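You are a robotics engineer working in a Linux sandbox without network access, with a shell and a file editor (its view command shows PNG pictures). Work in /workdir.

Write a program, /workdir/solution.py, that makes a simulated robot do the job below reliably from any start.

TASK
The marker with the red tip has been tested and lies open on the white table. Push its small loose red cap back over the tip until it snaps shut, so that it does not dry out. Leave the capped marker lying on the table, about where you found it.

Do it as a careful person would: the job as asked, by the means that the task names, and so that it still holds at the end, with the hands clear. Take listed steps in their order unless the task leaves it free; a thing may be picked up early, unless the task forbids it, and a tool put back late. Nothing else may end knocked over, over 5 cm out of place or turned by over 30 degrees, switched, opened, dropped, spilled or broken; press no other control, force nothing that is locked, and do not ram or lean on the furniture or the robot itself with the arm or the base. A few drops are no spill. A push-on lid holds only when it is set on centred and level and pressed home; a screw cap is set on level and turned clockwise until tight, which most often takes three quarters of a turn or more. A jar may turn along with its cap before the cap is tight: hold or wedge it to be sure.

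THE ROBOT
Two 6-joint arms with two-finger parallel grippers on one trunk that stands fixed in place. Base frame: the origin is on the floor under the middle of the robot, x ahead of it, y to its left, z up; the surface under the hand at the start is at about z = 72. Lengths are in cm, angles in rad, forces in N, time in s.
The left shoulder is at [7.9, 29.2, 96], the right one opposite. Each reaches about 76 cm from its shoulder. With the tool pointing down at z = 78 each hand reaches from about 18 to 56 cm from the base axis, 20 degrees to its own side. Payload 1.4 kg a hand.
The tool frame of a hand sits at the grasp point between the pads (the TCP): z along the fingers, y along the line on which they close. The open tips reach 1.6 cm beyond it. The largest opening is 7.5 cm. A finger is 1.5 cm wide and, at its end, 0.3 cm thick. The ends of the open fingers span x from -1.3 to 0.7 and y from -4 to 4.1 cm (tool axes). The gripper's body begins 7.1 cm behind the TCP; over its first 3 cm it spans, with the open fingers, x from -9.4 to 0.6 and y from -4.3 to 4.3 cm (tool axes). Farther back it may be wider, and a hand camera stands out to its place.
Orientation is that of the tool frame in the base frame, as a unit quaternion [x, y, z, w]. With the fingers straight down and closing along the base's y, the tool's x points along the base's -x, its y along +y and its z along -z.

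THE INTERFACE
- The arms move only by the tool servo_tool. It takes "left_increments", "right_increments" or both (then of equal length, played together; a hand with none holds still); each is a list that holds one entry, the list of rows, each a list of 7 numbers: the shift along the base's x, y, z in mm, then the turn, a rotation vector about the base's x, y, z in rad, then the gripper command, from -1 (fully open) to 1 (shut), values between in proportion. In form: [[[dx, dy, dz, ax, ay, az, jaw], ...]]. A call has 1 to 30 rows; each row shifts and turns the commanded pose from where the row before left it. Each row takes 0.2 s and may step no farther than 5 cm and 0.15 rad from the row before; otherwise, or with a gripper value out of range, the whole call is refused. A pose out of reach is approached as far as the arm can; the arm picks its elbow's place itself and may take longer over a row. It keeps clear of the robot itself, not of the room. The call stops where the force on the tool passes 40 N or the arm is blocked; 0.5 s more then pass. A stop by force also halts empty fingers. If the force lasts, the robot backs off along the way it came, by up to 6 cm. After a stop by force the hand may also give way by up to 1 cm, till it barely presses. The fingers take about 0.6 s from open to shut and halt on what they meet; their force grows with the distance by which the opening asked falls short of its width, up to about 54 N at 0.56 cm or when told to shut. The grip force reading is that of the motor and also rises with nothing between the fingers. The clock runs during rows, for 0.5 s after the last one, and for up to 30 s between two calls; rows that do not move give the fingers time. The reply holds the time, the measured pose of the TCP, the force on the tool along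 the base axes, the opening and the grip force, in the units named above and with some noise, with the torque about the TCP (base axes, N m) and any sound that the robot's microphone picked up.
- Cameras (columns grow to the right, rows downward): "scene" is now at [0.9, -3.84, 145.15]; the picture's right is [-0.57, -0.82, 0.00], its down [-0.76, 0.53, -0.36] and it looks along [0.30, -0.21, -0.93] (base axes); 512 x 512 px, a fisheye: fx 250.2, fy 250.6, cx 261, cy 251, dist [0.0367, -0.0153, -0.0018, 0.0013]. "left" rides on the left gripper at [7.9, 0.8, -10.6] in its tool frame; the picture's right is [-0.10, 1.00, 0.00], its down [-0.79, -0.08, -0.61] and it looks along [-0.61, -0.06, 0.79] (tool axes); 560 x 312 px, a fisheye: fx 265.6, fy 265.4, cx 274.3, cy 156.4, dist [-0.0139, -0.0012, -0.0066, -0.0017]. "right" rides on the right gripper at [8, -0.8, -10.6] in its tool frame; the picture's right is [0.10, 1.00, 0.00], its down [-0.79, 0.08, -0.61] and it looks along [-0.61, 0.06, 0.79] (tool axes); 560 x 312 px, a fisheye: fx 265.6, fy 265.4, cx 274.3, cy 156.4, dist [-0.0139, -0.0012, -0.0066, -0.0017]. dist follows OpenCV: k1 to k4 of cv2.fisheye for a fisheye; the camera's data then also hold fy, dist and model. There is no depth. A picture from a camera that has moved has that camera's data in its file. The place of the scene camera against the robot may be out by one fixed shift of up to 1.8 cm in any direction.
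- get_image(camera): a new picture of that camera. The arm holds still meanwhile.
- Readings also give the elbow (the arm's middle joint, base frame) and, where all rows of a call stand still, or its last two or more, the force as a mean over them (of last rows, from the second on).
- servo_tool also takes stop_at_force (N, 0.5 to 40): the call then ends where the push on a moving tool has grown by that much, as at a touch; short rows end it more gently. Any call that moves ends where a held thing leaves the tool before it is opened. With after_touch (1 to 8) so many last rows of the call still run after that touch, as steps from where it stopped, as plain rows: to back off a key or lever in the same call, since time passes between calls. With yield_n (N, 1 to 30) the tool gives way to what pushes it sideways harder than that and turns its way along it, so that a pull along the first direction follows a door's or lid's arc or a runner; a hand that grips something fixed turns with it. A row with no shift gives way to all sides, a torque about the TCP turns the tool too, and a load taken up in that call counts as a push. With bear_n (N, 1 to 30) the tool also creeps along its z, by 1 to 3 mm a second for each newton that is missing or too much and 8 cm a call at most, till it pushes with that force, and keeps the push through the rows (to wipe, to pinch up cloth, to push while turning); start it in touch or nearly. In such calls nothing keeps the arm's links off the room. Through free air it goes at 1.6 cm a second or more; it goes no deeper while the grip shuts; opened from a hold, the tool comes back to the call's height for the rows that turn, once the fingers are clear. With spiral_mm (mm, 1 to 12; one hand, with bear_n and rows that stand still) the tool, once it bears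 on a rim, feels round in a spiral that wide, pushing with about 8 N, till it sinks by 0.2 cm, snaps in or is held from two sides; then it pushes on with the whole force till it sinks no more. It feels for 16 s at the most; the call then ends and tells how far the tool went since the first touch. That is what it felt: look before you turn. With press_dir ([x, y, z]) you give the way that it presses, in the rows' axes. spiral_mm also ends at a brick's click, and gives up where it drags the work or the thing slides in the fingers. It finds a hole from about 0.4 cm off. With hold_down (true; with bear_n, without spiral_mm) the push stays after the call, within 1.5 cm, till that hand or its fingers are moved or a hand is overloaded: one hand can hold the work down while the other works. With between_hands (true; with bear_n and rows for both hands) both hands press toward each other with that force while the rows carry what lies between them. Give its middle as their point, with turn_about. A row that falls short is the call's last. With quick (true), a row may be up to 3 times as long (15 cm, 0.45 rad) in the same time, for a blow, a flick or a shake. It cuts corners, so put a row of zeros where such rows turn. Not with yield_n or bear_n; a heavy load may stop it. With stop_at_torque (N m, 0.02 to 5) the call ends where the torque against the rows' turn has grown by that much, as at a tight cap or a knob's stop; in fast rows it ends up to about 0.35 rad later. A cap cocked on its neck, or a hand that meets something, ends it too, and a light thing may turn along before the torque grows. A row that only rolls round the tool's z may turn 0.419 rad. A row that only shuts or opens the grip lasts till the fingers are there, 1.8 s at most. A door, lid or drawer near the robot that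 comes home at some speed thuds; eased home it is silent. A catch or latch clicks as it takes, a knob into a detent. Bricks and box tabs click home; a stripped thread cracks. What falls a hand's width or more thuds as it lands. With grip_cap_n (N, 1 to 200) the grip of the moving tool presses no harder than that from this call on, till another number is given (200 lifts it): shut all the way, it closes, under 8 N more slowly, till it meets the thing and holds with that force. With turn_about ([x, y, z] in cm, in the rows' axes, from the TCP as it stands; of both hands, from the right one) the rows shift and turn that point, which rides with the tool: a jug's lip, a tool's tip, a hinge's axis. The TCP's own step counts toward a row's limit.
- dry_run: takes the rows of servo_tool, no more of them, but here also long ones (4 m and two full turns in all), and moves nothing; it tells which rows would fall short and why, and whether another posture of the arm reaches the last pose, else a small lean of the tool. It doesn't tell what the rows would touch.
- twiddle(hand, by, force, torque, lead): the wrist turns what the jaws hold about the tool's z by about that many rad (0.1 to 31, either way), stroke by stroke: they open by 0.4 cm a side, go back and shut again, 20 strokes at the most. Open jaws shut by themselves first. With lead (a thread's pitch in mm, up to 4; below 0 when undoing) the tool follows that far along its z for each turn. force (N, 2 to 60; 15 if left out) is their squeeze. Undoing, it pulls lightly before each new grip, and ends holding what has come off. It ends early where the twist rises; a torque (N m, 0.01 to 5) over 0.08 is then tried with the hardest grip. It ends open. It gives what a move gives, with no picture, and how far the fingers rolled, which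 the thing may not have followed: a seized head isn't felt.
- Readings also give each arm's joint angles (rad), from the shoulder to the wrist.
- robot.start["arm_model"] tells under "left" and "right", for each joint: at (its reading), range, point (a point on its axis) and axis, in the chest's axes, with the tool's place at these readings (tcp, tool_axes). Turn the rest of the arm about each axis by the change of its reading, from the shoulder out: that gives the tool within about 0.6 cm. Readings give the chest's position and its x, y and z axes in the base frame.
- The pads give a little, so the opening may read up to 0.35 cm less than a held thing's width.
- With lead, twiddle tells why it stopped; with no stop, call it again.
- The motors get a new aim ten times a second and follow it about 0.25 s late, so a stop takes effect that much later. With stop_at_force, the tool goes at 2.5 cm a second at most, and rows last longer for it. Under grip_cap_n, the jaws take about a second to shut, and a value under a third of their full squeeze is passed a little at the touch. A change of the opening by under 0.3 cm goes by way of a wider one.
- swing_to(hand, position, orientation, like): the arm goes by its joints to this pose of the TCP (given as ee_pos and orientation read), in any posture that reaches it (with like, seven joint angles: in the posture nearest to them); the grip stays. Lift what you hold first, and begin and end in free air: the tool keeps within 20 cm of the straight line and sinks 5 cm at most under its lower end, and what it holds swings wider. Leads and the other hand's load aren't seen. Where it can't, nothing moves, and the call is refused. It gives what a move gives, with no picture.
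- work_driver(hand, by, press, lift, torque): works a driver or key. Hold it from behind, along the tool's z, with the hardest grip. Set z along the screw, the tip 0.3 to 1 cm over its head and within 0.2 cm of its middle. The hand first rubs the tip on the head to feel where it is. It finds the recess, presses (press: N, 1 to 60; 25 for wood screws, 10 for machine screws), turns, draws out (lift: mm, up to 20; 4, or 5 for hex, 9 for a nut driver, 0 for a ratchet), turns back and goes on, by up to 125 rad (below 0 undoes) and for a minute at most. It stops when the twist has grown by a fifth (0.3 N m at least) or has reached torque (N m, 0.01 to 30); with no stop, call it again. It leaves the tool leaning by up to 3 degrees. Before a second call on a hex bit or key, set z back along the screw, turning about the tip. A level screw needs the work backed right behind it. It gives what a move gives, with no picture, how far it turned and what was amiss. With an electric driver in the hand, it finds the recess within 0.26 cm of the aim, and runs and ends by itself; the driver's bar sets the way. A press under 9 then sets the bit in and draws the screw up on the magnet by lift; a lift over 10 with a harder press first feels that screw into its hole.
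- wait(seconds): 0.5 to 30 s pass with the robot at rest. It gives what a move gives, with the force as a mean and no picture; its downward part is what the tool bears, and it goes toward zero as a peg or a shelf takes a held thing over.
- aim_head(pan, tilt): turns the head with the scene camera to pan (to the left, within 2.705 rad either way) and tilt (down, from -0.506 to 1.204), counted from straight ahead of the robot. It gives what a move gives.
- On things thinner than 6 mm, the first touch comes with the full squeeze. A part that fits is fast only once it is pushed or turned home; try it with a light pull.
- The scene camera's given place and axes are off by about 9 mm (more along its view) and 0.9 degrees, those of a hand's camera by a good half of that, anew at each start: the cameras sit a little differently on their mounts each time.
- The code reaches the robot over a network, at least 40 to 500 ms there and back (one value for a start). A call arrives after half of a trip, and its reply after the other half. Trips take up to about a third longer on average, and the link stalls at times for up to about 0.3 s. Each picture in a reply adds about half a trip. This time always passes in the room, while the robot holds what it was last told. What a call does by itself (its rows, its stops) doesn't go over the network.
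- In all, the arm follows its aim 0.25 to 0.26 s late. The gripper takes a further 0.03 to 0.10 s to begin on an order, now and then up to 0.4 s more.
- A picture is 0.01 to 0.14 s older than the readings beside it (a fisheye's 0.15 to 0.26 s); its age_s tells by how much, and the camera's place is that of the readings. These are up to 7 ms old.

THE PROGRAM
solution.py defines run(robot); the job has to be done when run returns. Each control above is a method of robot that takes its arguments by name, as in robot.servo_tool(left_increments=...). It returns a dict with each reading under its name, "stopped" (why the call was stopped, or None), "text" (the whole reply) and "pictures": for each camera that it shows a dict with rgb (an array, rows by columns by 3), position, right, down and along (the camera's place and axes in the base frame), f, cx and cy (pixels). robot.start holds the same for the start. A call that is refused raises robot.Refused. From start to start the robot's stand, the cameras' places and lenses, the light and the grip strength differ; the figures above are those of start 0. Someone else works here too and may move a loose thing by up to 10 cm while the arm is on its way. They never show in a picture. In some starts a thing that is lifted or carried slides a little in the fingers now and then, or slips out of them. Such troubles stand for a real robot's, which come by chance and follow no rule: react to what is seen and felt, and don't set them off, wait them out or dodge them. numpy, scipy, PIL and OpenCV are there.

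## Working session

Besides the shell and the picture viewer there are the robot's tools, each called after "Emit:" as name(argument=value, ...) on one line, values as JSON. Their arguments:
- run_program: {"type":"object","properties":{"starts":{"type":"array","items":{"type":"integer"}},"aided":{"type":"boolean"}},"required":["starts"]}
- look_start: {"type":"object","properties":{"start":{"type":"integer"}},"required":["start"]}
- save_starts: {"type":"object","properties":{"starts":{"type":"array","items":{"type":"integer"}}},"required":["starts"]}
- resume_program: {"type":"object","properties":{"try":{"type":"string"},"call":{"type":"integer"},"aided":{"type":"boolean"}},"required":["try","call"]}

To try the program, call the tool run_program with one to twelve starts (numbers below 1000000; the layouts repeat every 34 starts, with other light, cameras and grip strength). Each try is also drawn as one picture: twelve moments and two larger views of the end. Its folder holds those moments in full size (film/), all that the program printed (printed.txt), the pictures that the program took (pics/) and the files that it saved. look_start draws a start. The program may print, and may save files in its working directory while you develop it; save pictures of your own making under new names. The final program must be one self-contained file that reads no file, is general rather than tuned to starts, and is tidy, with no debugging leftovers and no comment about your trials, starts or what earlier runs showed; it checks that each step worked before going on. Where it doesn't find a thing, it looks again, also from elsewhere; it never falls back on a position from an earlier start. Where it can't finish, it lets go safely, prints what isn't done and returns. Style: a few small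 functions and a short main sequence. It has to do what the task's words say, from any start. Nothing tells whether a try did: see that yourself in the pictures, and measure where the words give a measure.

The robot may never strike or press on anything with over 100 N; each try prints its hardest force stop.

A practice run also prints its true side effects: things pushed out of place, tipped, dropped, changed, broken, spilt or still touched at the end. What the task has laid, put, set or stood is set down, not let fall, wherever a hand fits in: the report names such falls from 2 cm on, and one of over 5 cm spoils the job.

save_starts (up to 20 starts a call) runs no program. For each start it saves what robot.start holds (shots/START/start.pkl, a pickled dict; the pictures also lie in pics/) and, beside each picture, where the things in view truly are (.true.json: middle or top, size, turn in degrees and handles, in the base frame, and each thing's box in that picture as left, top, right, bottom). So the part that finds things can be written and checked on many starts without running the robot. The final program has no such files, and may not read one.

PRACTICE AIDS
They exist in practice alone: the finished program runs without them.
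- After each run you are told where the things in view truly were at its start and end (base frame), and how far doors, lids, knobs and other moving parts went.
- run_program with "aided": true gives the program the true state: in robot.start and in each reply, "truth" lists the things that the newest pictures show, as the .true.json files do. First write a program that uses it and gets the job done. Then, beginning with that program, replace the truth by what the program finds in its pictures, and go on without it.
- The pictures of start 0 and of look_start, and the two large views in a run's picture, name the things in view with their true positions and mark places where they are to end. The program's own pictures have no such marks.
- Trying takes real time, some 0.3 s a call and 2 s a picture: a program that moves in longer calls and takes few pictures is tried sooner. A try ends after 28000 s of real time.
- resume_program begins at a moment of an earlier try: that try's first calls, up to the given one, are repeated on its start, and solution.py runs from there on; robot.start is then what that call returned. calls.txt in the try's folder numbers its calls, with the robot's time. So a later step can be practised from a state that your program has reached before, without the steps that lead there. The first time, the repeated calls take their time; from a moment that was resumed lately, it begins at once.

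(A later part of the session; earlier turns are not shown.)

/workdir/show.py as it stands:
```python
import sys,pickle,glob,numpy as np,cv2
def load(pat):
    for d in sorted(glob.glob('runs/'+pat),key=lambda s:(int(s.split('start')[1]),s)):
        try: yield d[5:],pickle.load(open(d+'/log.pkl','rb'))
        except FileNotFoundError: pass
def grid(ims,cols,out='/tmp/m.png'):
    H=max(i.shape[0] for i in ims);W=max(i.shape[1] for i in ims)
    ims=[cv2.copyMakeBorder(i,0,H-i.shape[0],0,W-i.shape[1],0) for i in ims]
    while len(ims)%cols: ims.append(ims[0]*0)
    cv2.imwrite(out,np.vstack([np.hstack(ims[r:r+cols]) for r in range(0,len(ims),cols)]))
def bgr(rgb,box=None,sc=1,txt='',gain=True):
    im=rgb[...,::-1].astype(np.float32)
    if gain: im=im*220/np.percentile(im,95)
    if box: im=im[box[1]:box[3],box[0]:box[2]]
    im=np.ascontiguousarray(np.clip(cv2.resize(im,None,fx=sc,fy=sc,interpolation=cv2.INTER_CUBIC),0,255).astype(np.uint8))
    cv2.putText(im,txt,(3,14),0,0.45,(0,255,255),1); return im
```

```bash
cd /workdir && ls runs | tail -8; cat runs/016_start2/printed.txt | tail -30; grep -v steer runs/016_start2/notes.txt | cut -c1-200; cat v3.py
```

```text
015_start606
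015_start707
015_start808
015_start909
016_start0
016_start1
016_start2
016_start3
  File "<frozen runpy>", line 88, in _run_code
  File "solution.py", line 704, in run
    try: _run(Proxy(robot))
         ~~~~^^^^^^^^^^^^^^
  File "solution.py", line 675, in run
    do_job(bot)
    ~~~~~~^^^^^
  File "solution.py", line 649, in do_job
    take_cap(bot)
    ~~~~~~~~^^^^^
  File "solution.py", line 433, in take_cap
    cap = approach(bot, "left", find_cap, grasp_for_cap)
  File "solution.py", line 375, in approach
    thing, clearance = search(bot, hand, find), HIGH
                       ~~~~~~^^^^^^^^^^^^^^^^^
  File "solution.py", line 367, in search
    thing = find(bot.look(hand))
  File "solution.py", line 176, in find_cap
    cap, misfit = fit_cap(view, blob, Thing(place, axis), np.eye(3), (3, 3, 0.5), (3, 3, 40))
                  ~~~~~~~^^^^^^^^^^^^^^^^^^^^^^^^^^^^^^^^^^^^^^^^^^^^^^^^^^^^^^^^^^^^^^^^^^^^
  File "solution.py", line 159, in fit_cap
    best = least_squares(residuals, np.zeros(6), max_nfev=40).x
           ~~~~~~~~~~~~~^^^^^^^^^^^^^^^^^^^^^^^^^^^^^^^^^^^^^
    return func(*args, **kwargs)
    raise ValueError("Residuals are not finite in the initial point.")
ValueError: Residuals are not finite in the initial point.
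4   pic left take_cap/approach/search t=3.7 m[36.4, -15.0, 72.8] 90 c[43.0, -1.0, 73.7] 0 
6   pic left take_cap/approach t=7.0 m[36.4, -15.0, 72.8] 90 c[43.0, -1.0, 73.7] 0 
9   pic left take_cap/approach t=10.3 m[36.4, -15.0, 72.8] 90 c[43.0, -1.0, 73.7] 0 
9 cap place=[43.07 -1.29 73.74] axis=[ 0.  0. -1.]
15   pic right take_marker/approach/search t=21.6 m[36.4, -15.0, 72.8] 90 c[32.9, 15.5, 77.7] 1 
17   pic right take_marker/approach t=24.1 m[36.4, -15.0, 72.8] 90 c[32.9, 15.5, 77.7] 1 
19   pic right take_marker/approach t=26.3 m[36.4, -15.0, 72.8] 90 c[32.9, 15.6, 77.7] 1 
25   pic right put_cap_on/present t=36.1 m[35.9, -15.3, 75.1] 89 c[32.8, 15.6, 77.7] 1 
26   pic left put_cap_on/present t=36.1 m[35.9, -15.3, 75.1] 89 c[32.8, 15.6, 77.7] 1 
31   pic left put_cap_on/meet/sight_nib t=46.2 m[39.1, -8.9, 77.4] 61 c[36.2, 2.1, 83.0] 65 
35   pic right put_cap_on/meet t=50.3 m[39.1, -8.9, 77.4] 61 c[36.6, 0.9, 82.6] 65 
38   pic right put_cap_on/meet t=53.3 m[39.1, -8.9, 77.4] 61 c[36.8, 0.0, 82.2] 65 
43   pic left put_cap_on/line_up/sight_nib t=59.1 m[39.1, -8.9, 77.4] 61 c[35.8, 2.0, 83.5] 65 
45 LET GO left 
57   pic left take_cap/approach/search t=89.9 m[36.3, -16.0, 72.8] 90 c[25.5, 5.4, 72.8] 91 
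59   pic left take_cap/approach/search t=92.0 m[36.3, -16.0, 72.8] 90 c[25.5, 5.4, 72.8] 91 
61   pic left take_cap/approach t=94.5 m[36.3, -16.0, 72.8] 90 c[25.5, 5.4, 72.8] 91 
64   pic left take_cap/approach t=98.1 m[36.3, -16.0, 72.8] 90 c[25.5, 5.4, 72.8] 91 
64 cap place=[25.5   5.3  72.82] axis=[-0.93  0.36  0.01]
66 take_cap/touch_down/servo_tool ["left hand out of reach, approached as far as the arm can: row 1 (row 1: the arm would meet the robot's body; short by 0.0 cm and 0.0 rad)"] None 
77   pic left take_cap/approach/search t=123.1 m[36.3, -16.0, 72.8] 90 c[27.7, 2.5, 72.8] 91 
79   pic left take_cap/approach/search t=125.2 m[36.3, -16.0, 72.8] 90 c[27.7, 2.5, 72.8] 91 
81   pic left take_cap/approach t=128.6 m[36.3, -16.0, 72.8] 90 c[27.7, 2.5, 72.8] 91 
84   pic left take_cap/approach t=132.1 m[36.3, -16.0, 72.8] 90 c[27.7, 2.5, 72.8] 91 
84 cap place=[27.31  2.37 72.98] axis=[-0.68 -0.73  0.04]
91 take_cap/put_down/move/shift/servo_tool ["left hand out of reach, approached as far as the arm can: row 9 (row 9: the arm would meet the robot's body; short by 0.1 cm and 0.122 rad)"] None 
92 take_cap/put_down/move/shift/servo_tool ["left hand out of reach, approached as far as the arm can: row 1 (row 1: the arm would meet the robot's body; short by 0.1 cm and 0.105 rad)"] None 
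93 take_cap/put_down/move/shift/servo_tool ["left hand out of reach, approached as far as the arm can: row 1 (row 1: the arm would meet the robot's body; short by 0.3 cm and 0.105 rad)"] None 
94 take_cap/put_down/move/shift/servo_tool ["left hand out of reach, approached as far as the arm can: row 1 (row 1: the arm would meet the robot's body; short by 0.3 cm and 0.105 rad)"] None 
95 take_cap/put_down/touch_down/servo_tool ["left hand out of reach, approached as far as the arm can: row 1 (row 1: the arm would meet the robot's body; short by 0.0 cm and 0.0 rad)"] None 
99   pic left take_cap/approach/search t=157.0 m[36.3, -16.0, 72.8] 90 c[28.2, 3.1, 72.8] 91 
101   pic left take_cap/approach/search t=159.2 m[36.3, -16.0, 72.8] 90 c[28.2, 3.1, 72.8] 91 
103   pic left take_cap/approach t=161.6 m[36.3, -16.0, 72.8] 90 c[28.2, 3.1, 72.8] 91 
106   pic left take_cap/approach t=165.1 m[36.3, -16.0, 72.8] 90 c[28.2, 3.1, 72.8] 91 
109   pic left take_cap/approach/search t=169.4 m[36.3, -16.0, 72.8] 90 c[28.2, 3.1, 72.8] 91 
111   pic left take_cap/approach/search t=171.6 m[36.3, -16.0, 72.8] 90 c[28.2, 3.1, 72.8] 91 
113   pic left take_cap/approach t=174.0 m[36.3, -16.0, 72.8] 90 c[28.2, 3.1, 72.8] 91 
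116   pic left take_cap/approach t=177.3 m[36.3, -16.0, 72.8] 90 c[28.2, 3.1, 72.8] 91 
116 cap place=[28.22  2.93 72.7 ] axis=[-0.92 -0.39  0.01]
129   pic left take_cap/approach/search t=202.3 m[36.3, -16.0, 72.8] 90 c[28.5, 2.6, 72.8] 91 
131   pic left take_cap/approach/search t=204.7 m[36.3, -16.0, 72.8] 90 c[28.5, 2.6, 72.8] 91 
133   pic left take_cap/approach t=207.9 m[36.3, -16.0, 72.8] 90 c[28.5, 2.6, 72.8] 91 
136   pic left take_cap/approach t=211.4 m[36.3, -16.0, 72.8] 90 c[28.5, 2.6, 72.8] 91 
136 cap place=[28.16  2.48 72.98] axis=[-0.67 -0.74  0.04]
142 take_cap/put_down/move/shift/servo_tool ["left hand out of reach, approached as far as the arm can: row 9 (row 9: the arm would meet the robot's body; short by 0.1 cm and 0.087 rad)"] None 
143 take_cap/put_down/move/shift/servo_tool ["left hand out of reach, approached as far as the arm can: row 1 (row 1: the arm would meet the robot's body; short by 0.1 cm and 0.122 rad)"] None 
144 take_cap/put_down/move/shift/servo_tool ["left hand out of reach, approached as far as the arm can: row 1 (row 1: the arm would meet the robot's body; short by 0.3 cm and 0.122 rad)"] None 
145 take_cap/put_down/move/shift/servo_tool ["left hand out of reach, approached as far as the arm can: row 1 (row 1: the arm would meet the robot's body; short by 0.3 cm and 0.122 rad)"] None 
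146 take_cap/put_down/touch_down/servo_tool ["left hand out of reach, approached as far as the arm can: row 1 (row 1: the arm would meet the robot's body; short by 0.0 cm and 0.0 rad)"] None 
150   pic left take_cap/approach/search t=235.1 m[36.3, -16.0, 72.8] 90 c[29.0, 2.7, 72.8] 91 
152   pic left take_cap/approach/search t=237.5 m[36.3, -16.0, 72.8] 90 c[29.0, 2.7, 72.8] 91 
154   pic left take_cap/approach t=239.9 m[36.3, -16.0, 72.8] 90 c[29.0, 2.7, 72.8] 91 
157   pic left take_cap/approach t=243.4 m[36.3, -16.0, 72.8] 90 c[29.0, 2.7, 72.8] 91 
160   pic left take_cap/approach/search t=247.8 m[36.3, -16.0, 72.8] 90 c[29.0, 2.7, 72.8] 91 
162   pic left take_cap/approach/search t=250.1 m[36.3, -16.0, 72.8] 90 c[29.0, 2.7, 72.8] 91 
164   pic left take_cap/approach t=252.4 m[36.3, -16.0, 72.8] 90 c[29.0, 2.7, 72.8] 91 
167   pic left take_cap/approach t=255.8 m[36.3, -16.0, 72.8] 90 c[29.0, 2.7, 72.8] 91 
170   pic left take_cap/approach/search t=260.2 m[36.3, -16.0, 72.8] 90 c[29.0, 2.7, 72.8] 91 
172   pic left take_cap/approach/search t=262.4 m[36.3, -16.0, 72.8] 90 c[29.0, 2.7, 72.8] 91 
174   pic left take_cap/approach t=265.1 m[36.3, -16.0, 72.8] 90 c[29.0, 2.7, 72.8] 91 
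177   pic left take_cap/approach t=268.5 m[36.3, -16.0, 72.8] 90 c[29.0, 2.7, 72.8] 91 
180   pic left take_cap/approach/search t=272.8 m[36.3, -16.0, 72.8] 90 c[29.0, 2.7, 72.8] 91 
182   pic left take_cap/approach/search t=275.2 m[36.3, -16.0, 72.8] 90 c[29.0, 2.7, 72.8] 91 
184   pic left take_cap/approach t=277.8 m[36.3, -16.0, 72.8] 90 c[29.0, 2.7, 72.8] 91 
187   pic left take_cap/approach t=281.2 m[36.3, -16.0, 72.8] 90 c[29.0, 2.7, 72.8] 91 
187 cap place=[28.99  2.6  72.83] axis=[-0.91 -0.41  0.03]
201   pic left take_cap/approach/search t=307.2 m[36.3, -16.0, 72.8] 90 c[28.9, 2.8, 72.8] 91 
203   pic left take_cap/approach/search t=309.5 m[36.3, -16.0, 72.8] 90 c[28.9, 2.8, 72.8] 91 
205   pic left take_cap/approach t=312.9 m[36.3, -16.0, 72.8] 90 c[28.9, 2.8, 72.8] 91 
208   pic left take_cap/approach t=316.4 m[36.3, -16.0, 72.8] 90 c[28.9, 2.8, 72.8] 91 
208 cap place=[28.56  2.6  72.95] axis=[-0.64 -0.76  0.04]
214 take_cap/put_down/move/shift/servo_tool ["left hand out of reach, approached as far as the arm can: row 9 (row 9: the arm would meet the robot's body; short by 0.1 cm and 0.07 rad)"] None 
215 take_cap/put_down/move/shift/servo_tool ["left hand out of reach, approached as far as the arm can: row 1 (row 1: the arm would meet the robot's body; short by 0.1 cm and 0.105 rad)"] None 
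216 take_cap/put_down/move/shift/servo_tool ["left hand out of reach, approached as far as the arm can: row 1 (row 1: the arm would meet the robot's body; short by 0.3 cm and 0.105 rad)"] None 
217 take_cap/put_down/move/shift/servo_tool ["left hand out of reach, approached as far as the arm can: row 1 (row 1: the arm would meet the robot's body; short by 0.3 cm and 0.105 rad)"] None 
218 take_cap/put_down/touch_down/servo_tool ["left hand out of reach, approached as far as the arm can: row 1 (row 1: the arm would meet the robot's body; short by 0.0 cm and 0.0 rad)"] None 
223   pic left take_cap/approach/search t=341.2 m[36.3, -16.0, 72.8] 90 c[29.7, 3.8, 72.8] 91 
225   pic left take_cap/approach/search t=343.4 m[36.3, -16.0, 72.8] 90 c[29.7, 3.8, 72.8] 91 
227   pic left take_cap/approach t=345.8 m[36.3, -16.0, 72.8] 90 c[29.7, 3.8, 72.8] 91 
229   pic left take_cap/approach/search t=348.2 m[36.3, -16.0, 72.8] 90 c[29.7, 3.8, 72.8] 91 
231   pic left take_cap/approach/search t=350.5 m[36.3, -16.0, 72.8] 90 c[29.7, 3.8, 72.8] 91 
233   pic left take_cap/approach t=353.0 m[36.3, -16.0, 72.8] 90 c[29.7, 3.8, 72.8] 91 
236   pic left take_cap/approach t=356.3 m[36.3, -16.0, 72.8] 90 c[29.7, 3.8, 72.8] 91 
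239   pic left take_cap/approach/search t=360.6 m[36.3, -16.0, 72.8] 90 c[29.7, 3.8, 72.8] 91 
241   pic left take_cap/approach/search t=362.9 m[36.3, -16.0, 72.8] 90 c[29.7, 3.8, 72.8] 91 
243   pic left take_cap/approach t=365.4 m[36.3, -16.0, 72.8] 90 c[29.7, 3.8, 72.8] 91 
246   pic left take_cap/approach t=368.6 m[36.3, -16.0, 72.8] 90 c[29.7, 3.8, 72.8] 91 
249   pic left take_cap/approach/search t=372.6 m[36.3, -16.0, 72.8] 90 c[29.7, 3.8, 72.8] 91 
251   pic left take_cap/approach/search t=374.9 m[36.3, -16.0, 72.8] 90 c[29.7, 3.8, 72.8] 91 
253   pic left take_cap/approach t=377.2 m[36.3, -16.0, 72.8] 90 c[29.7, 3.8, 72.8] 91 
256   pic left take_cap/approach t=380.5 m[36.3, -16.0, 72.8] 90 c[29.7, 3.8, 72.8] 91 
259   pic left take_cap/approach/search t=384.6 m[36.3, -16.0, 72.8] 90 c[29.7, 3.8, 72.8] 91 
261   pic left take_cap/approach/search t=386.8 m[36.3, -16.0, 72.8] 90 c[29.7, 3.8, 72.8] 91 
263   pic left take_cap/approach t=389.3 m[36.3, -16.0, 72.8] 90 c[29.7, 3.8, 72.8] 91 
266   pic left take_cap/approach/search t=393.0 m[36.3, -16.0, 72.8] 90 c[29.7, 3.8, 72.8] 91 
268   pic left take_cap/approach/search t=395.4 m[36.3, -16.0, 72.8] 90 c[29.7, 3.8, 72.8] 91 
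270   pic left take_cap/approach t=397.9 m[36.3, -16.0, 72.8] 90 c[29.7, 3.8, 72.8] 91 
273   pic left take_cap/approach t=401.3 m[36.3, -16.0, 72.8] 90 c[29.7, 3.8, 72.8] 91 
276   pic left take_cap/approach/search t=405.5 m[36.3, -16.0, 72.8] 90 c[29.7, 3.8, 72.8] 91 
278   pic left take_cap/approach/search t=407.8 m[36.3, -16.0, 72.8] 90 c[29.7, 3.8, 72.8] 91 
280   pic left take_cap/approach t=410.2 m[36.3, -16.0, 72.8] 90 c[29.7, 3.8, 72.8] 91 
283   pic left take_cap/approach t=413.5 m[36.3, -16.0, 72.8] 90 c[29.7, 3.8, 72.8] 91 
286   pic left take_cap/approach/search t=417.6 m[36.3, -16.0, 72.8] 90 c[29.7, 3.8, 72.8] 91 
288   pic left take_cap/approach/search t=419.8 m[36.3, -16.0, 72.8] 90 c[29.7, 3.8, 72.8] 91 
290   pic left take_cap/approach t=422.2 m[36.3, -16.0, 72.8] 90 c[29.7, 3.8, 72.8] 91 
293   pic left take_cap/approach t=425.7 m[36.3, -16.0, 72.8] 90 c[29.7, 3.8, 72.8] 91 
296   pic left take_cap/approach/search t=429.8 m[36.3, -16.0, 72.8] 90 c[29.7, 3.8, 72.8] 91 
298   pic left take_cap/approach/search t=432.0 m[36.3, -16.0, 72.8] 90 c[29.7, 3.8, 72.8] 91 
300   pic left take_cap/approach t=434.5 m[36.3, -16.0, 72.8] 90 c[29.7, 3.8, 72.8] 91 
303   pic left take_cap/approach t=437.8 m[36.3, -16.0, 72.8] 90 c[29.7, 3.8, 72.8] 91 
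303 cap place=[29.61  3.58 72.78] axis=[-0.92 -0.4   0.03]
317   pic left take_cap/approach/search t=463.8 m[36.3, -16.0, 72.8] 90 c[29.5, 3.7, 72.8] 91 
319   pic left take_cap/approach/search t=466.0 m[36.3, -16.0, 72.8] 90 c[29.5, 3.7, 72.8] 91 
321   pic left take_cap/approach t=469.6 m[36.3, -16.0, 72.8] 90 c[29.5, 3.7, 72.8] 91 
324   pic left take_cap/approach t=473.2 m[36.3, -16.0, 72.8] 90 c[29.5, 3.7, 72.8] 91 
324 cap place=[29.16  3.57 72.99] axis=[-0.62 -0.78  0.03]
331 take_cap/put_down/move/shift/servo_tool ["left hand out of reach, approached as far as the arm can: row 10 (row 10: the arm would meet the robot's body; short by 0.1 cm and 0.122 rad)"] None 
332 take_cap/put_down/move/shift/servo_tool ["left hand out of reach, approached as far as the arm can: row 1 (row 1: the arm would meet the robot's body; short by 0.1 cm and 0.105 rad)"] None 
333 take_cap/put_down/move/shift/servo_tool ["left hand out of reach, approached as far as the arm can: row 1 (row 1: the arm would meet the robot's body; short by 0.3 cm and 0.105 rad)"] None 
334 take_cap/put_down/move/shift/servo_tool ["left hand out of reach, approached as far as the arm can: row 1 (row 1: the arm would meet the robot's body; short by 0.3 cm and 0.105 rad)"] None 
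335 take_cap/put_down/touch_down/servo_tool ["left hand out of reach, approached as far as the arm can: row 1 (row 1: the arm would meet the robot's body; short by 0.0 cm and 0.0 rad)"] None 
339   pic left take_cap/approach/search t=498.2 m[36.3, -16.0, 72.8] 90 c[31.1, 4.9, 72.8] 91 
from show import *
import sys
ims=[]
for a in sys.argv[1:]:
    pat,idx=a.split(':')
    for n,L in load(pat):
        for i in map(int,idx.split(',')):
            r=L[i-1]
            ims.append(bgr(r['pictures'][r['cam']]['rgb'],(190,0,370,190),1.9,f"{n} {i} {r['cam']}"))
grid(ims,4)
```

```bash
cd /workdir && cat show.py; cat rp.py; python - <<'E'
import pickle,numpy as np
from scipy.spatial.transform import Rotation as R
L=pickle.load(open('runs/016_start2/log.pkl','rb'))
for i in list(range(60,101)):
    r=L[i]
    if 'cam' in r: print(i+1,'pic',r['T']['c']); continue
    M=R.from_quat(r['left_orientation']).as_matrix()
    print(i+1,r['tag'],r['left_ee_pos'],np.round(M[:,2],2),np.round(M[:,0],2),r['left_grip_width'],r['left_contact_force'])
E
```

```text
import sys,pickle,glob,numpy as np,cv2
def load(pat):
    for d in sorted(glob.glob('runs/'+pat),key=lambda s:(int(s.split('start')[1]),s)):
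        try: yield d[5:],pickle.load(open(d+'/log.pkl','rb'))
        except FileNotFoundError: pass
def grid(ims,cols,out='/tmp/m.png'):
    H=max(i.shape[0] for i in ims);W=max(i.shape[1] for i in ims)
    ims=[cv2.copyMakeBorder(i,0,H-i.shape[0],0,W-i.shape[1],0) for i in ims]
    while len(ims)%cols: ims.append(ims[0]*0)
    cv2.imwrite(out,np.vstack([np.hstack(ims[r:r+cols]) for r in range(0,len(ims),cols)]))
def bgr(rgb,box=None,sc=1,txt='',gain=True):
    im=rgb[...,::-1].astype(np.float32)
    if gain: im=im*220/np.percentile(im,95)
    if box: im=im[box[1]:box[3],box[0]:box[2]]
    im=np.ascontiguousarray(np.clip(cv2.resize(im,None,fx=sc,fy=sc,interpolation=cv2.INTER_CUBIC),0,255).astype(np.uint8))
    cv2.putText(im,txt,(3,14),0,0.45,(0,255,255),1); return im
"""replay a logged run through the current code (as far as calls agree), with hooks"""
import sys,pickle,numpy as np,cv2
from show import *
src=open('p1_vision.py').read()+open('p2_motion.py').read()
G={}; exec(compile(src,'sol','exec'),G); globals().update({k:v for k,v in G.items() if not k.startswith('__')})
G['note']=lambda *a,**k:None
class End(BaseException): pass
class Fake:
    Refused=ValueError
    def __init__(s,L): s.L=L; s.i=0; s.start=L[0]
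    def nxt(s,key):
        s.i+=1
        if s.i>=len(s.L) or key not in s.L[s.i]: raise End
        return s.L[s.i]
    def servo_tool(s,**k): return s.nxt('call')
    def get_image(s,camera): return s.nxt('cam')
def draw(r,v,blob,cap,sc=3,txt='',half=50):
    c=v.pixels(v.origin+blob.ray*10); x0,y0=int(c[0])-half,max(int(c[1])-half,0)
    im=bgr(r['pictures'][r['cam']]['rgb'],(x0,y0,x0+2*half,y0+2*half),sc,txt)
    f=lambda P:((v.pixels(P)-[x0,y0]+.5)*sc-.5).round().astype(int)
    for p in f(v.origin+blob.outline*10): cv2.circle(im,tuple(map(int,p)),1,(0,255,0),-1)
    if cap:
        a=unit(np.cross(cap.axis,[.3,.5,.8]));b=np.cross(cap.axis,a);t=np.linspace(0,6.283,40)[:,None]
        P=np.vstack([cap.place+s*CAP_HALF*cap.axis+(CAP_RADIUS if s>0 else CAP_TOP_RADIUS)*(a*np.cos(t)+b*np.sin(t)) for s in(-1,1)])
        cv2.polylines(im,[cv2.convexHull(f(P).astype(np.int32))],True,(255,255,0),1)
    return im
61 pic {'name': 'marker cap', 'centre': [25.5, 5.4, 72.8], 'size': [1.7, 1.7, 3.4], 'yaw': -114.0, 'tilt': 91, 'foot_top_z': [71.7, 74.0]}
62 take_cap/approach/move/shift/servo_tool [25.64, 4.88, 77.94] [ 0.01 -0.02 -1.  ] [-0.93  0.36 -0.02] 4.2 [0.5, -0.1, 1.8]
63 take_cap/approach/move/shift/servo_tool [25.44, 5.33, 77.29] [ 0.  0. -1.] [-0.93  0.36 -0.  ] 4.2 [-0.4, 1.3, 1.6]
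64 pic {'name': 'marker cap', 'centre': [25.5, 5.4, 72.8], 'size': [1.7, 1.7, 3.4], 'yaw': -114.0, 'tilt': 91, 'foot_top_z': [71.7, 74.0]}
65 take_cap/move/shift/servo_tool [25.51, 5.25, 74.36] [ 0.  0. -1.] [-0.93  0.36 -0.  ] 4.2 [0.1, -0.5, 1.5]
66 take_cap/touch_down/servo_tool [25.51, 5.26, 74.36] [ 0.  0. -1.] [-0.93  0.36  0.  ] 4.2 [-0.7, 0.2, 1.6]
67 take_cap/close_on/set_fingers/servo_tool [25.54, 5.23, 74.34] [ 0.  0. -1.] [-0.93  0.36 -0.  ] 1.52 [0.6, -0.1, 0.7]
68 take_cap/close_on/shift/servo_tool [25.1, 5.75, 77.0] [-0.02  0.02 -1.  ] [-0.93  0.36  0.02] 1.5 [0.5, -1.0, -2.5]
69 take_cap/put_down/move/shift/servo_tool [27.65, 2.38, 77.97] [ 0.01  0.01 -1.  ] [-0.67 -0.74 -0.01] 1.5 [2.0, -2.3, -1.7]
70 take_cap/put_down/move/shift/servo_tool [27.49, 2.68, 77.84] [ 0.  0. -1.] [-0.66 -0.75 -0.  ] 1.5 [2.0, -2.5, -1.2]
71 take_cap/put_down/move/shift/servo_tool [27.76, 2.46, 75.95] [ 0.02 -0.01 -1.  ] [-0.66 -0.75 -0.  ] 1.5 [0.4, -1.0, 0.9]
72 take_cap/put_down/move/shift/servo_tool [27.45, 2.75, 75.13] [ 0.  0. -1.] [-0.66 -0.75 -0.  ] 1.5 [-0.9, 1.7, 1.1]
73 take_cap/put_down/touch_down/servo_tool [27.43, 2.69, 74.22] [ 0.  0. -1.] [-0.66 -0.75 -0.  ] 1.5 [-0.8, 1.0, 5.2]
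74 take_cap/put_down/set_fingers/servo_tool [27.42, 2.68, 74.26] [ 0.  0. -1.] [-0.67 -0.75 -0.  ] 4.22 [0.0, 0.0, 0.4]
75 take_cap/put_down/shift/servo_tool [27.05, 3.1, 81.02] [-0.02  0.02 -1.  ] [-0.66 -0.75  0.  ] 4.22 [0.1, 0.1, -1.6]
76 take_cap/approach/search/move/shift/servo_tool [38.24, 2.71, 88.85] [-0.17 -0.01 -0.99] [-0.99 -0.    0.17] 7.5 [0.8, -0.8, 0.4]
77 pic {'name': 'marker cap', 'centre': [27.7, 2.5, 72.8], 'size': [1.7, 1.7, 3.4], 'yaw': 146.0, 'tilt': 91, 'foot_top_z': [71.8, 73.9]}
78 take_cap/approach/search/move/shift/servo_tool [30.08, 3.17, 87.36] [-0.19  0.01 -0.98] [-0.98  0.    0.19] 7.5 [7.9, -4.7, -0.4]
79 pic {'name': 'marker cap', 'centre': [27.7, 2.5, 72.8], 'size': [1.7, 1.7, 3.4], 'yaw': 146.0, 'tilt': 91, 'foot_top_z': [71.8, 73.9]}
80 take_cap/approach/move/shift/servo_tool [30.61, 5.49, 80.99] [-0.35 -0.38 -0.86] [-0.6  -0.61  0.52] 7.5 [0.4, -1.3, 1.9]
81 pic {'name': 'marker cap', 'centre': [27.7, 2.5, 72.8], 'size': [1.7, 1.7, 3.4], 'yaw': 146.0, 'tilt': 91, 'foot_top_z': [71.8, 73.9]}
82 take_cap/approach/move/shift/servo_tool [29.02, 4.32, 76.84] [-0.36 -0.39 -0.85] [-0.57 -0.62  0.53] 4.2 [0.0, 0.8, 2.5]
83 take_cap/approach/move/shift/servo_tool [28.92, 4.19, 76.75] [-0.36 -0.39 -0.85] [-0.57 -0.62  0.53] 4.2 [-0.4, 0.3, 0.7]
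84 pic {'name': 'marker cap', 'centre': [27.7, 2.5, 72.8], 'size': [1.7, 1.7, 3.4], 'yaw': 146.0, 'tilt': 91, 'foot_top_z': [71.8, 73.9]}
85 take_cap/move/shift/servo_tool [27.85, 2.74, 74.38] [-0.36 -0.39 -0.85] [-0.58 -0.62  0.53] 4.2 [1.1, -0.1, -0.1]
86 take_cap/move/shift/servo_tool [27.57, 2.88, 74.18] [-0.37 -0.38 -0.85] [-0.58 -0.62  0.53] 4.2 [-1.1, 1.1, 1.9]
87 take_cap/move/shift/servo_tool [27.61, 2.79, 74.18] [-0.37 -0.39 -0.85] [-0.58 -0.62  0.53] 4.2 [-0.6, 0.9, 0.8]
88 take_cap/touch_down/servo_tool [27.66, 2.76, 73.69] [-0.37 -0.39 -0.85] [-0.58 -0.62  0.53] 4.22 [-2.0, 2.5, 4.7]
89 take_cap/close_on/set_fingers/servo_tool [27.53, 2.86, 73.68] [-0.38 -0.39 -0.84] [-0.57 -0.62  0.54] 1.56 [-2.8, 2.7, 4.8]
90 take_cap/close_on/shift/servo_tool [27.61, 2.79, 76.0] [-0.38 -0.39 -0.84] [-0.57 -0.61  0.54] 1.56 [3.7, -0.9, -2.9]
91 take_cap/put_down/move/shift/servo_tool [27.36, 2.61, 77.07] [ 0.22 -0.1  -0.97] [-0.93 -0.31 -0.18] 1.56 [2.0, -1.8, -0.8]
92 take_cap/put_down/move/shift/servo_tool [27.35, 2.61, 77.08] [ 0.22 -0.1  -0.97] [-0.93 -0.31 -0.18] 1.56 [1.7, -2.1, -2.0]
93 take_cap/put_down/move/shift/servo_tool [27.35, 2.61, 77.08] [ 0.22 -0.1  -0.97] [-0.93 -0.31 -0.18] 1.56 [1.8, -1.3, -0.8]
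94 take_cap/put_down/move/shift/servo_tool [27.35, 2.61, 77.08] [ 0.22 -0.1  -0.97] [-0.93 -0.31 -0.18] 1.56 [1.2, -2.2, -1.1]
95 take_cap/put_down/touch_down/servo_tool [27.35, 2.6, 77.08] [ 0.22 -0.1  -0.97] [-0.93 -0.31 -0.18] 1.56 [0.5, -1.7, -1.5]
96 take_cap/put_down/set_fingers/servo_tool [27.34, 2.61, 77.08] [ 0.22 -0.1  -0.97] [-0.93 -0.31 -0.18] 4.14 [2.0, -0.9, -1.9]
97 take_cap/put_down/shift/servo_tool [21.99, 3.11, 82.91] [ 0.22 -0.11 -0.97] [-0.94 -0.3  -0.18] 4.14 [2.7, -2.1, -0.5]
98 take_cap/approach/search/move/shift/servo_tool [37.71, 3.18, 88.53] [-0.16 -0.   -0.99] [-0.99 -0.01  0.16] 7.45 [-3.2, 1.6, -0.1]
99 pic {'name': 'marker cap', 'centre': [28.2, 3.1, 72.8], 'size': [1.7, 1.7, 3.4], 'yaw': -84.0, 'tilt': 91, 'foot_top_z': [71.9, 73.8]}
100 take_cap/approach/search/move/shift/servo_tool [30.18, 3.19, 87.29] [-0.19  0.01 -0.98] [-0.98  0.01  0.19] 7.45 [3.6, -2.5, 0.5]
101 pic {'name': 'marker cap', 'centre': [28.2, 3.1, 72.8], 'size': [1.7, 1.7, 3.4], 'yaw': -84.0, 'tilt': 91, 'foot_top_z': [71.9, 73.8]}
```

```bash
cd /workdir && for s in 0 1 3; do echo == $s; cat runs/016_start$s/printed.txt; grep -v 'steer e' runs/016_start$s/notes.txt | grep -v '^[0-9]* *pic \(right\|left\) put_cap' | cut -c1-170 | head -60; done
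```

```text
== 0
Setback: the left hand has lost its hold.
The marker is capped and lies where it was found.
4   pic left take_cap/approach/search t=4.3 m[31.4, -10.0, 72.8] 90 c[38.0, 4.0, 73.7] 0 
6   pic left take_cap/approach t=7.6 m[31.4, -10.0, 72.8] 90 c[38.0, 4.0, 73.7] 0 
9   pic left take_cap/approach t=10.9 m[31.4, -10.0, 72.8] 90 c[38.0, 4.0, 73.7] 0 
9 cap place=[38.13  4.7  73.03] axis=[-0.02 -0.   -1.  ]
17   pic right take_marker/approach/search t=23.7 m[31.4, -10.0, 72.8] 90 c[32.8, 14.8, 78.1] 2 
19   pic right take_marker/approach t=25.9 m[31.4, -10.0, 72.8] 90 c[32.8, 14.8, 78.1] 2 
21   pic right take_marker/approach t=28.0 m[31.4, -10.0, 72.8] 90 c[32.8, 14.8, 78.1] 2 
30 LET GO left 
42   pic left take_cap/approach/search t=69.6 m[31.2, -10.0, 72.8] 90 c[38.7, 5.7, 72.8] 91 
44   pic left take_cap/approach t=71.9 m[31.2, -10.0, 72.8] 90 c[38.7, 5.7, 72.8] 91 
47   pic left take_cap/approach t=75.1 m[31.2, -10.0, 72.8] 90 c[38.7, 5.7, 72.8] 91 
50   pic left take_cap/approach/search t=78.8 m[31.2, -10.0, 72.8] 90 c[38.7, 5.7, 72.8] 91 
52   pic left take_cap/approach t=81.4 m[31.2, -10.0, 72.8] 90 c[38.7, 5.7, 72.8] 91 
55   pic left take_cap/approach t=84.5 m[31.2, -10.0, 72.8] 90 c[38.7, 5.7, 72.8] 91 
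58   pic left take_cap/approach/search t=88.5 m[31.2, -10.0, 72.8] 90 c[38.7, 5.7, 72.8] 91 
60   pic left take_cap/approach t=90.9 m[31.2, -10.0, 72.8] 90 c[38.7, 5.7, 72.8] 91 
63   pic left take_cap/approach t=94.0 m[31.2, -10.0, 72.8] 90 c[38.7, 5.7, 72.8] 91 
63 cap place=[38.77  6.39 72.47] axis=[-0.96  0.29  0.07]
78   pic left take_cap/approach/search t=122.5 m[31.2, -10.0, 72.8] 90 c[38.9, 5.8, 72.8] 91 
80   pic left take_cap/approach t=126.0 m[31.2, -10.0, 72.8] 90 c[38.9, 5.8, 72.8] 91 
83   pic left take_cap/approach t=129.1 m[31.2, -10.0, 72.8] 90 c[38.9, 5.8, 72.8] 91 
83 cap place=[38.83  5.86 72.87] axis=[-0.42 -0.91 -0.04]
96   pic left take_cap/approach/search t=155.1 m[31.2, -10.0, 72.8] 90 c[38.7, 5.3, 73.7] 0 
98   pic left take_cap/approach t=158.0 m[31.2, -10.0, 72.8] 90 c[38.7, 5.3, 73.7] 0 
101   pic left take_cap/approach t=161.3 m[31.2, -10.0, 72.8] 90 c[38.7, 5.3, 73.7] 0 
101 cap place=[38.67  5.9  73.01] axis=[-0.02 -0.01 -1.  ]
109   pic right take_marker/approach/search t=174.1 m[31.2, -10.0, 72.8] 90 c[33.5, 14.9, 78.4] 1 
111   pic right take_marker/approach t=176.5 m[31.2, -10.0, 72.8] 90 c[33.5, 14.9, 78.4] 1 
114   pic right take_marker/approach t=179.7 m[31.2, -10.0, 72.8] 90 c[33.5, 14.9, 78.4] 1 
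151 line offset=[1.97 0.1  0.02] mis=[1.03 1.49 0.68] yaw=2.57 pitch=-0.52 drift=-0.86
166 line offset=[ 1.84 -0.14 -0.05] mis=[1.01 1.39 0.59] yaw=0.04 pitch=-0.34 drift=-1.25
171 slide seen=1.0 offset=[ 0.82 -0.12  0.02] change=[-0.01 -0.05  0.  ]
175 slide seen=1.0 offset=[0.13 0.04 0.02] change=[-0.02 -0.04  0.  ]
179 slide seen=1.0 offset=[-0.58 -0.02  0.04] change=[ 0.02 -0.07  0.  ]
183 slide seen=1.0 offset=[-1.27 -0.03 -0.1 ] change=[ 0.01 -0.02  0.  ]
187 slide seen=1.0 offset=[-1.98 -0.03  0.02] change=[ 0.01 -0.05  0.  ]
193 put_cap_on/press_home/shift/servo_tool ['heard: snap'] None 
193 pushed over=1.33 snapped=1.0 offset=[-2.54  0.09  0.07]
205   pic right check_marker t=293.3 m[31.2, -10.0, 72.8] 89 c[25.6, -10.2, 72.9] 89 
205 check off=[-0.37 -0.27 -0.04] turn=0.52
== 1
Setback: the left hand has lost its hold.
The marker is capped and lies where it was found.
4   pic left take_cap/approach/search t=3.9 m[36.4, -10.0, 72.8] 90 c[43.0, 4.0, 73.7] 0 
6   pic left take_cap/approach t=6.6 m[36.4, -10.0, 72.8] 90 c[43.0, 4.0, 73.7] 0 
9   pic left take_cap/approach t=9.4 m[36.4, -10.0, 72.8] 90 c[43.0, 4.0, 73.7] 0 
9 cap place=[43.18  3.47 73.48] axis=[-0.01 -0.01 -1.  ]
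14 LET GO left 
18   pic left take_cap/approach/search t=23.9 m[36.4, -10.0, 72.8] 90 c[37.5, 11.9, 72.8] 91 
20   pic left take_cap/approach t=27.8 m[36.4, -10.0, 72.8] 90 c[37.5, 11.9, 72.8] 91 
23   pic left take_cap/approach t=30.6 m[36.4, -10.0, 72.8] 90 c[37.5, 11.9, 72.8] 91 
23 cap place=[37.44 11.67 72.67] axis=[-0.07 -1.   -0.03]
34 take_cap/put_down/shift/servo_tool ["left hand out of reach, approached as far as the arm can: row 9 (row 9: the arm would meet the robot's body; short by 0.3 cm and 0
36   pic left take_cap/approach/search t=55.8 m[36.4, -10.0, 72.8] 90 c[37.5, 12.3, 73.7] 0 
38   pic left take_cap/approach t=58.6 m[36.4, -10.0, 72.8] 90 c[37.5, 12.3, 73.7] 0 
41   pic left take_cap/approach t=61.6 m[36.4, -10.0, 72.8] 90 c[37.5, 12.3, 73.7] 0 
41 cap place=[37.71 11.82 73.46] axis=[-0.   -0.01 -1.  ]
49   pic right take_marker/approach/search t=73.2 m[36.4, -10.0, 72.8] 90 c[32.9, 15.8, 77.5] 1 
51   pic right take_marker/approach t=75.4 m[36.4, -10.0, 72.8] 90 c[32.9, 15.8, 77.5] 1 
54   pic right take_marker/approach t=78.3 m[36.4, -10.0, 72.8] 90 c[32.9, 15.8, 77.5] 1 
88 line offset=[ 1.73 -0.1  -0.13] mis=[ 0.48 -0.6  -0.63] yaw=-3.93 pitch=0.28 drift=0.16
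103 line offset=[1.74 0.07 0.11] mis=[ 0.53 -0.51 -0.65] yaw=-0.37 pitch=-0.01 drift=0.43
107 slide seen=1.0 offset=[ 0.92  0.15 -0.18] change=[0.04 0.04 0.  ]
111 slide seen=1.0 offset=[ 0.26  0.09 -0.04] change=[0.03 0.01 0.  ]
117 slide seen=1.0 offset=[-0.75 -0.01  0.18] change=[0.03 0.04 0.  ]
120 slide seen=1.0 offset=[-1.32  0.09 -0.04] change=[ 0.01 -0.01  0.  ]
124 slide seen=1.0 offset=[-2.05  0.    0.03] change=[-0.01  0.02  0.  ]
130 put_cap_on/press_home/shift/servo_tool ['heard: snap'] None 
130 pushed over=1.4 snapped=1.0 offset=[-2.55  0.01  0.15]
142   pic right check_marker t=181.1 m[36.2, -10.0, 72.8] 90 c[30.7, -10.1, 72.9] 90 
142 check off=[-0.2  -0.28  0.04] turn=1.22
== 3
The marker is capped and lies where it was found.
4   pic left take_cap/approach/search t=4.1 m[41.4, -10.0, 72.8] 90 c[48.0, 4.0, 73.7] 0 
6   pic left take_cap/approach t=6.8 m[41.4, -10.0, 72.8] 90 c[48.0, 4.0, 73.7] 0 
9   pic left take_cap/approach t=9.6 m[41.4, -10.0, 72.8] 90 c[48.0, 4.0, 73.7] 0 
9 cap place=[47.9   3.94 73.46] axis=[-0.02 -0.05 -1.  ]
11 LET GO left 
15   pic right take_marker/approach/search t=21.5 m[41.4, -10.0, 72.8] 90 c[33.3, 15.3, 75.8] 2 
17   pic right take_marker/approach t=24.0 m[41.4, -10.0, 72.8] 90 c[33.3, 15.3, 75.8] 2 
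20   pic right take_marker/approach t=26.9 m[41.4, -10.0, 72.8] 90 c[33.3, 15.3, 75.8] 2 
54 line offset=[1.97 0.11 0.09] mis=[ 0.27  0.2  -0.03] yaw=3.55 pitch=1.96 drift=1.91
69 line offset=[ 1.79 -0.1  -0.02] mis=[ 0.25  0.18 -0.05] yaw=-0.0 pitch=0.05 drift=2.2
74 slide seen=1.0 offset=[ 0.78 -0.08  0.1 ] change=[ 0.04 -0.04  0.  ]
78 slide seen=1.0 offset=[ 0.11 -0.19  0.06] change=[ 0.03 -0.02  0.  ]
82 slide seen=1.0 offset=[-0.63  0.02  0.02] change=[-0.05 -0.05  0.  ]
86 slide seen=1.0 offset=[-1.31  0.02  0.04] change=[ 0.08 -0.05  0.  ]
90 slide seen=1.0 offset=[-2.04 -0.03  0.07] change=[ 0.01 -0.01  0.  ]
96 put_cap_on/press_home/shift/servo_tool ['heard: snap'] None 
96 pushed over=1.39 snapped=1.0 offset=[-2.55 -0.02  0.24]
108   pic right check_marker t=128.9 m[41.5, -9.7, 72.8] 90 c[36.0, -9.6, 72.9] 90 
108 check off=[-0.04  0.1   0.04] turn=1.39
```

```bash
cd /workdir && python v3.py 016_start2:106,116,157,167,236,263 016_start0:47,55,63,83 016_start1:20,23; python - <<'E'
import json,glob
for n in (0,1,2,3):
    f=sorted(glob.glob(f'shots/{n}/pics/*scene*.true.json'))[0]
    d=json.load(open(f))
    for t in (d if isinstance(d,list) else d.get('things',d)):
        print(n,{k:t[k] for k in t if k in('name','centre','size','yaw')})
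E
```

```text
0 {'name': 'marker', 'centre': [31.4, -10.0, 72.8], 'size': [1.6, 1.6, 13.2], 'yaw': -90.0}
0 {'name': 'refill pot cap', 'centre': [40.5, -27.5, 77.2], 'size': [3.2, 3.2, 1.3], 'yaw': -2.0}
0 {'name': 'ruler', 'centre': [38.8, 24.0, 72.1], 'size': [31.2, 3.4, 0.3], 'yaw': -88.0}
0 {'name': 'marker cap', 'centre': [38.0, 4.0, 73.7], 'size': [1.7, 1.7, 3.4], 'yaw': -90.0}
0 {'name': 'ink refill pot', 'centre': [40.5, -27.5, 74.8], 'size': [4.4, 4.4, 5.6], 'yaw': -2.0}
0 {'name': 'refill pot cap', 'centre': [41.0, -35.5, 77.2], 'size': [3.2, 3.2, 1.3], 'yaw': -16.0}
0 {'name': 'ink refill pot', 'centre': [41.0, -35.5, 74.8], 'size': [4.4, 4.4, 5.6], 'yaw': -16.0}
0 {'name': 'refill pot cap', 'centre': [40.0, -43.5, 77.2], 'size': [3.2, 3.2, 1.3], 'yaw': -32.0}
0 {'name': 'ink refill pot', 'centre': [40.0, -43.5, 74.8], 'size': [4.4, 4.4, 5.6], 'yaw': -32.0}
0 {'name': 'paper strip', 'centre': [63.1, 22.6, 72.4]}
0 {'name': 'marker cap', 'centre': [37.8, 51.8, 73.2], 'size': [1.7, 1.7, 3.4], 'yaw': 178.0}
0 {'name': 'marker cap', 'centre': [44.1, 51.8, 73.2], 'size': [1.7, 1.7, 3.4], 'yaw': 2.0}
1 {'name': 'marker', 'centre': [36.4, -10.0, 72.8], 'size': [1.6, 1.6, 13.2], 'yaw': -90.0}
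1 {'name': 'refill pot cap', 'centre': [45.5, -27.5, 77.2], 'size': [3.2, 3.2, 1.3], 'yaw': -2.0}
1 {'name': 'ink refill pot', 'centre': [45.5, -27.5, 74.8], 'size': [4.4, 4.4, 5.6], 'yaw': -2.0}
1 {'name': 'refill pot cap', 'centre': [46.0, -35.5, 77.2], 'size': [3.2, 3.2, 1.3], 'yaw': -16.0}
1 {'name': 'ink refill pot', 'centre': [46.0, -35.5, 74.8], 'size': [4.4, 4.4, 5.6], 'yaw': -16.0}
1 {'name': 'marker cap', 'centre': [43.0, 4.0, 73.7], 'size': [1.7, 1.7, 3.4], 'yaw': -90.0}
1 {'name': 'refill pot cap', 'centre': [45.0, -43.5, 77.2], 'size': [3.2, 3.2, 1.3], 'yaw': -32.0}
1 {'name': 'ink refill pot', 'centre': [45.0, -43.5, 74.8], 'size': [4.4, 4.4, 5.6], 'yaw': -32.0}
1 {'name': 'ruler', 'centre': [43.8, 24.0, 72.1], 'size': [31.2, 3.4, 0.3], 'yaw': -88.0}
2 {'name': 'marker', 'centre': [36.4, -15.0, 72.8], 'size': [1.6, 1.6, 13.2], 'yaw': -90.0}
2 {'name': 'refill pot cap', 'centre': [45.5, -32.5, 77.2], 'size': [3.2, 3.2, 1.3], 'yaw': -2.0}
2 {'name': 'ink refill pot', 'centre': [45.5, -32.5, 74.8], 'size': [4.4, 4.4, 5.6], 'yaw': -2.0}
2 {'name': 'refill pot cap', 'centre': [46.0, -40.5, 77.2], 'size': [3.2, 3.2, 1.3], 'yaw': -16.0}
2 {'name': 'marker cap', 'centre': [43.0, -1.0, 73.7], 'size': [1.7, 1.7, 3.4], 'yaw': -90.0}
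2 {'name': 'ink refill pot', 'centre': [46.0, -40.5, 74.8], 'size': [4.4, 4.4, 5.6], 'yaw': -16.0}
2 {'name': 'refill pot cap', 'centre': [45.0, -48.5, 77.2], 'size': [3.2, 3.2, 1.3], 'yaw': -32.0}
2 {'name': 'ruler', 'centre': [43.8, 19.0, 72.1], 'size': [31.2, 3.4, 0.3], 'yaw': -88.0}
2 {'name': 'ink refill pot', 'centre': [45.0, -48.5, 74.8], 'size': [4.4, 4.4, 5.6], 'yaw': -32.0}
3 {'name': 'marker', 'centre': [41.4, -10.0, 72.8], 'size': [1.6, 1.6, 13.2], 'yaw': -90.0}
3 {'name': 'refill pot cap', 'centre': [50.5, -27.5, 77.2], 'size': [3.2, 3.2, 1.3], 'yaw': -2.0}
3 {'name': 'ink refill pot', 'centre': [50.5, -27.5, 74.8], 'size': [4.4, 4.4, 5.6], 'yaw': -2.0}
3 {'name': 'refill pot cap', 'centre': [51.0, -35.5, 77.2], 'size': [3.2, 3.2, 1.3], 'yaw': -16.0}
3 {'name': 'ink refill pot', 'centre': [51.0, -35.5, 74.8], 'size': [4.4, 4.4, 5.6], 'yaw': -16.0}
3 {'name': 'refill pot cap', 'centre': [50.0, -43.5, 77.2], 'size': [3.2, 3.2, 1.3], 'yaw': -32.0}
3 {'name': 'marker cap', 'centre': [48.0, 4.0, 73.7], 'size': [1.7, 1.7, 3.4], 'yaw': -90.0}
3 {'name': 'ink refill pot', 'centre': [50.0, -43.5, 74.8], 'size': [4.4, 4.4, 5.6], 'yaw': -32.0}
3 {'name': 'ruler', 'centre': [48.8, 24.0, 72.1], 'size': [31.2, 3.4, 0.3], 'yaw': -88.0}
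```

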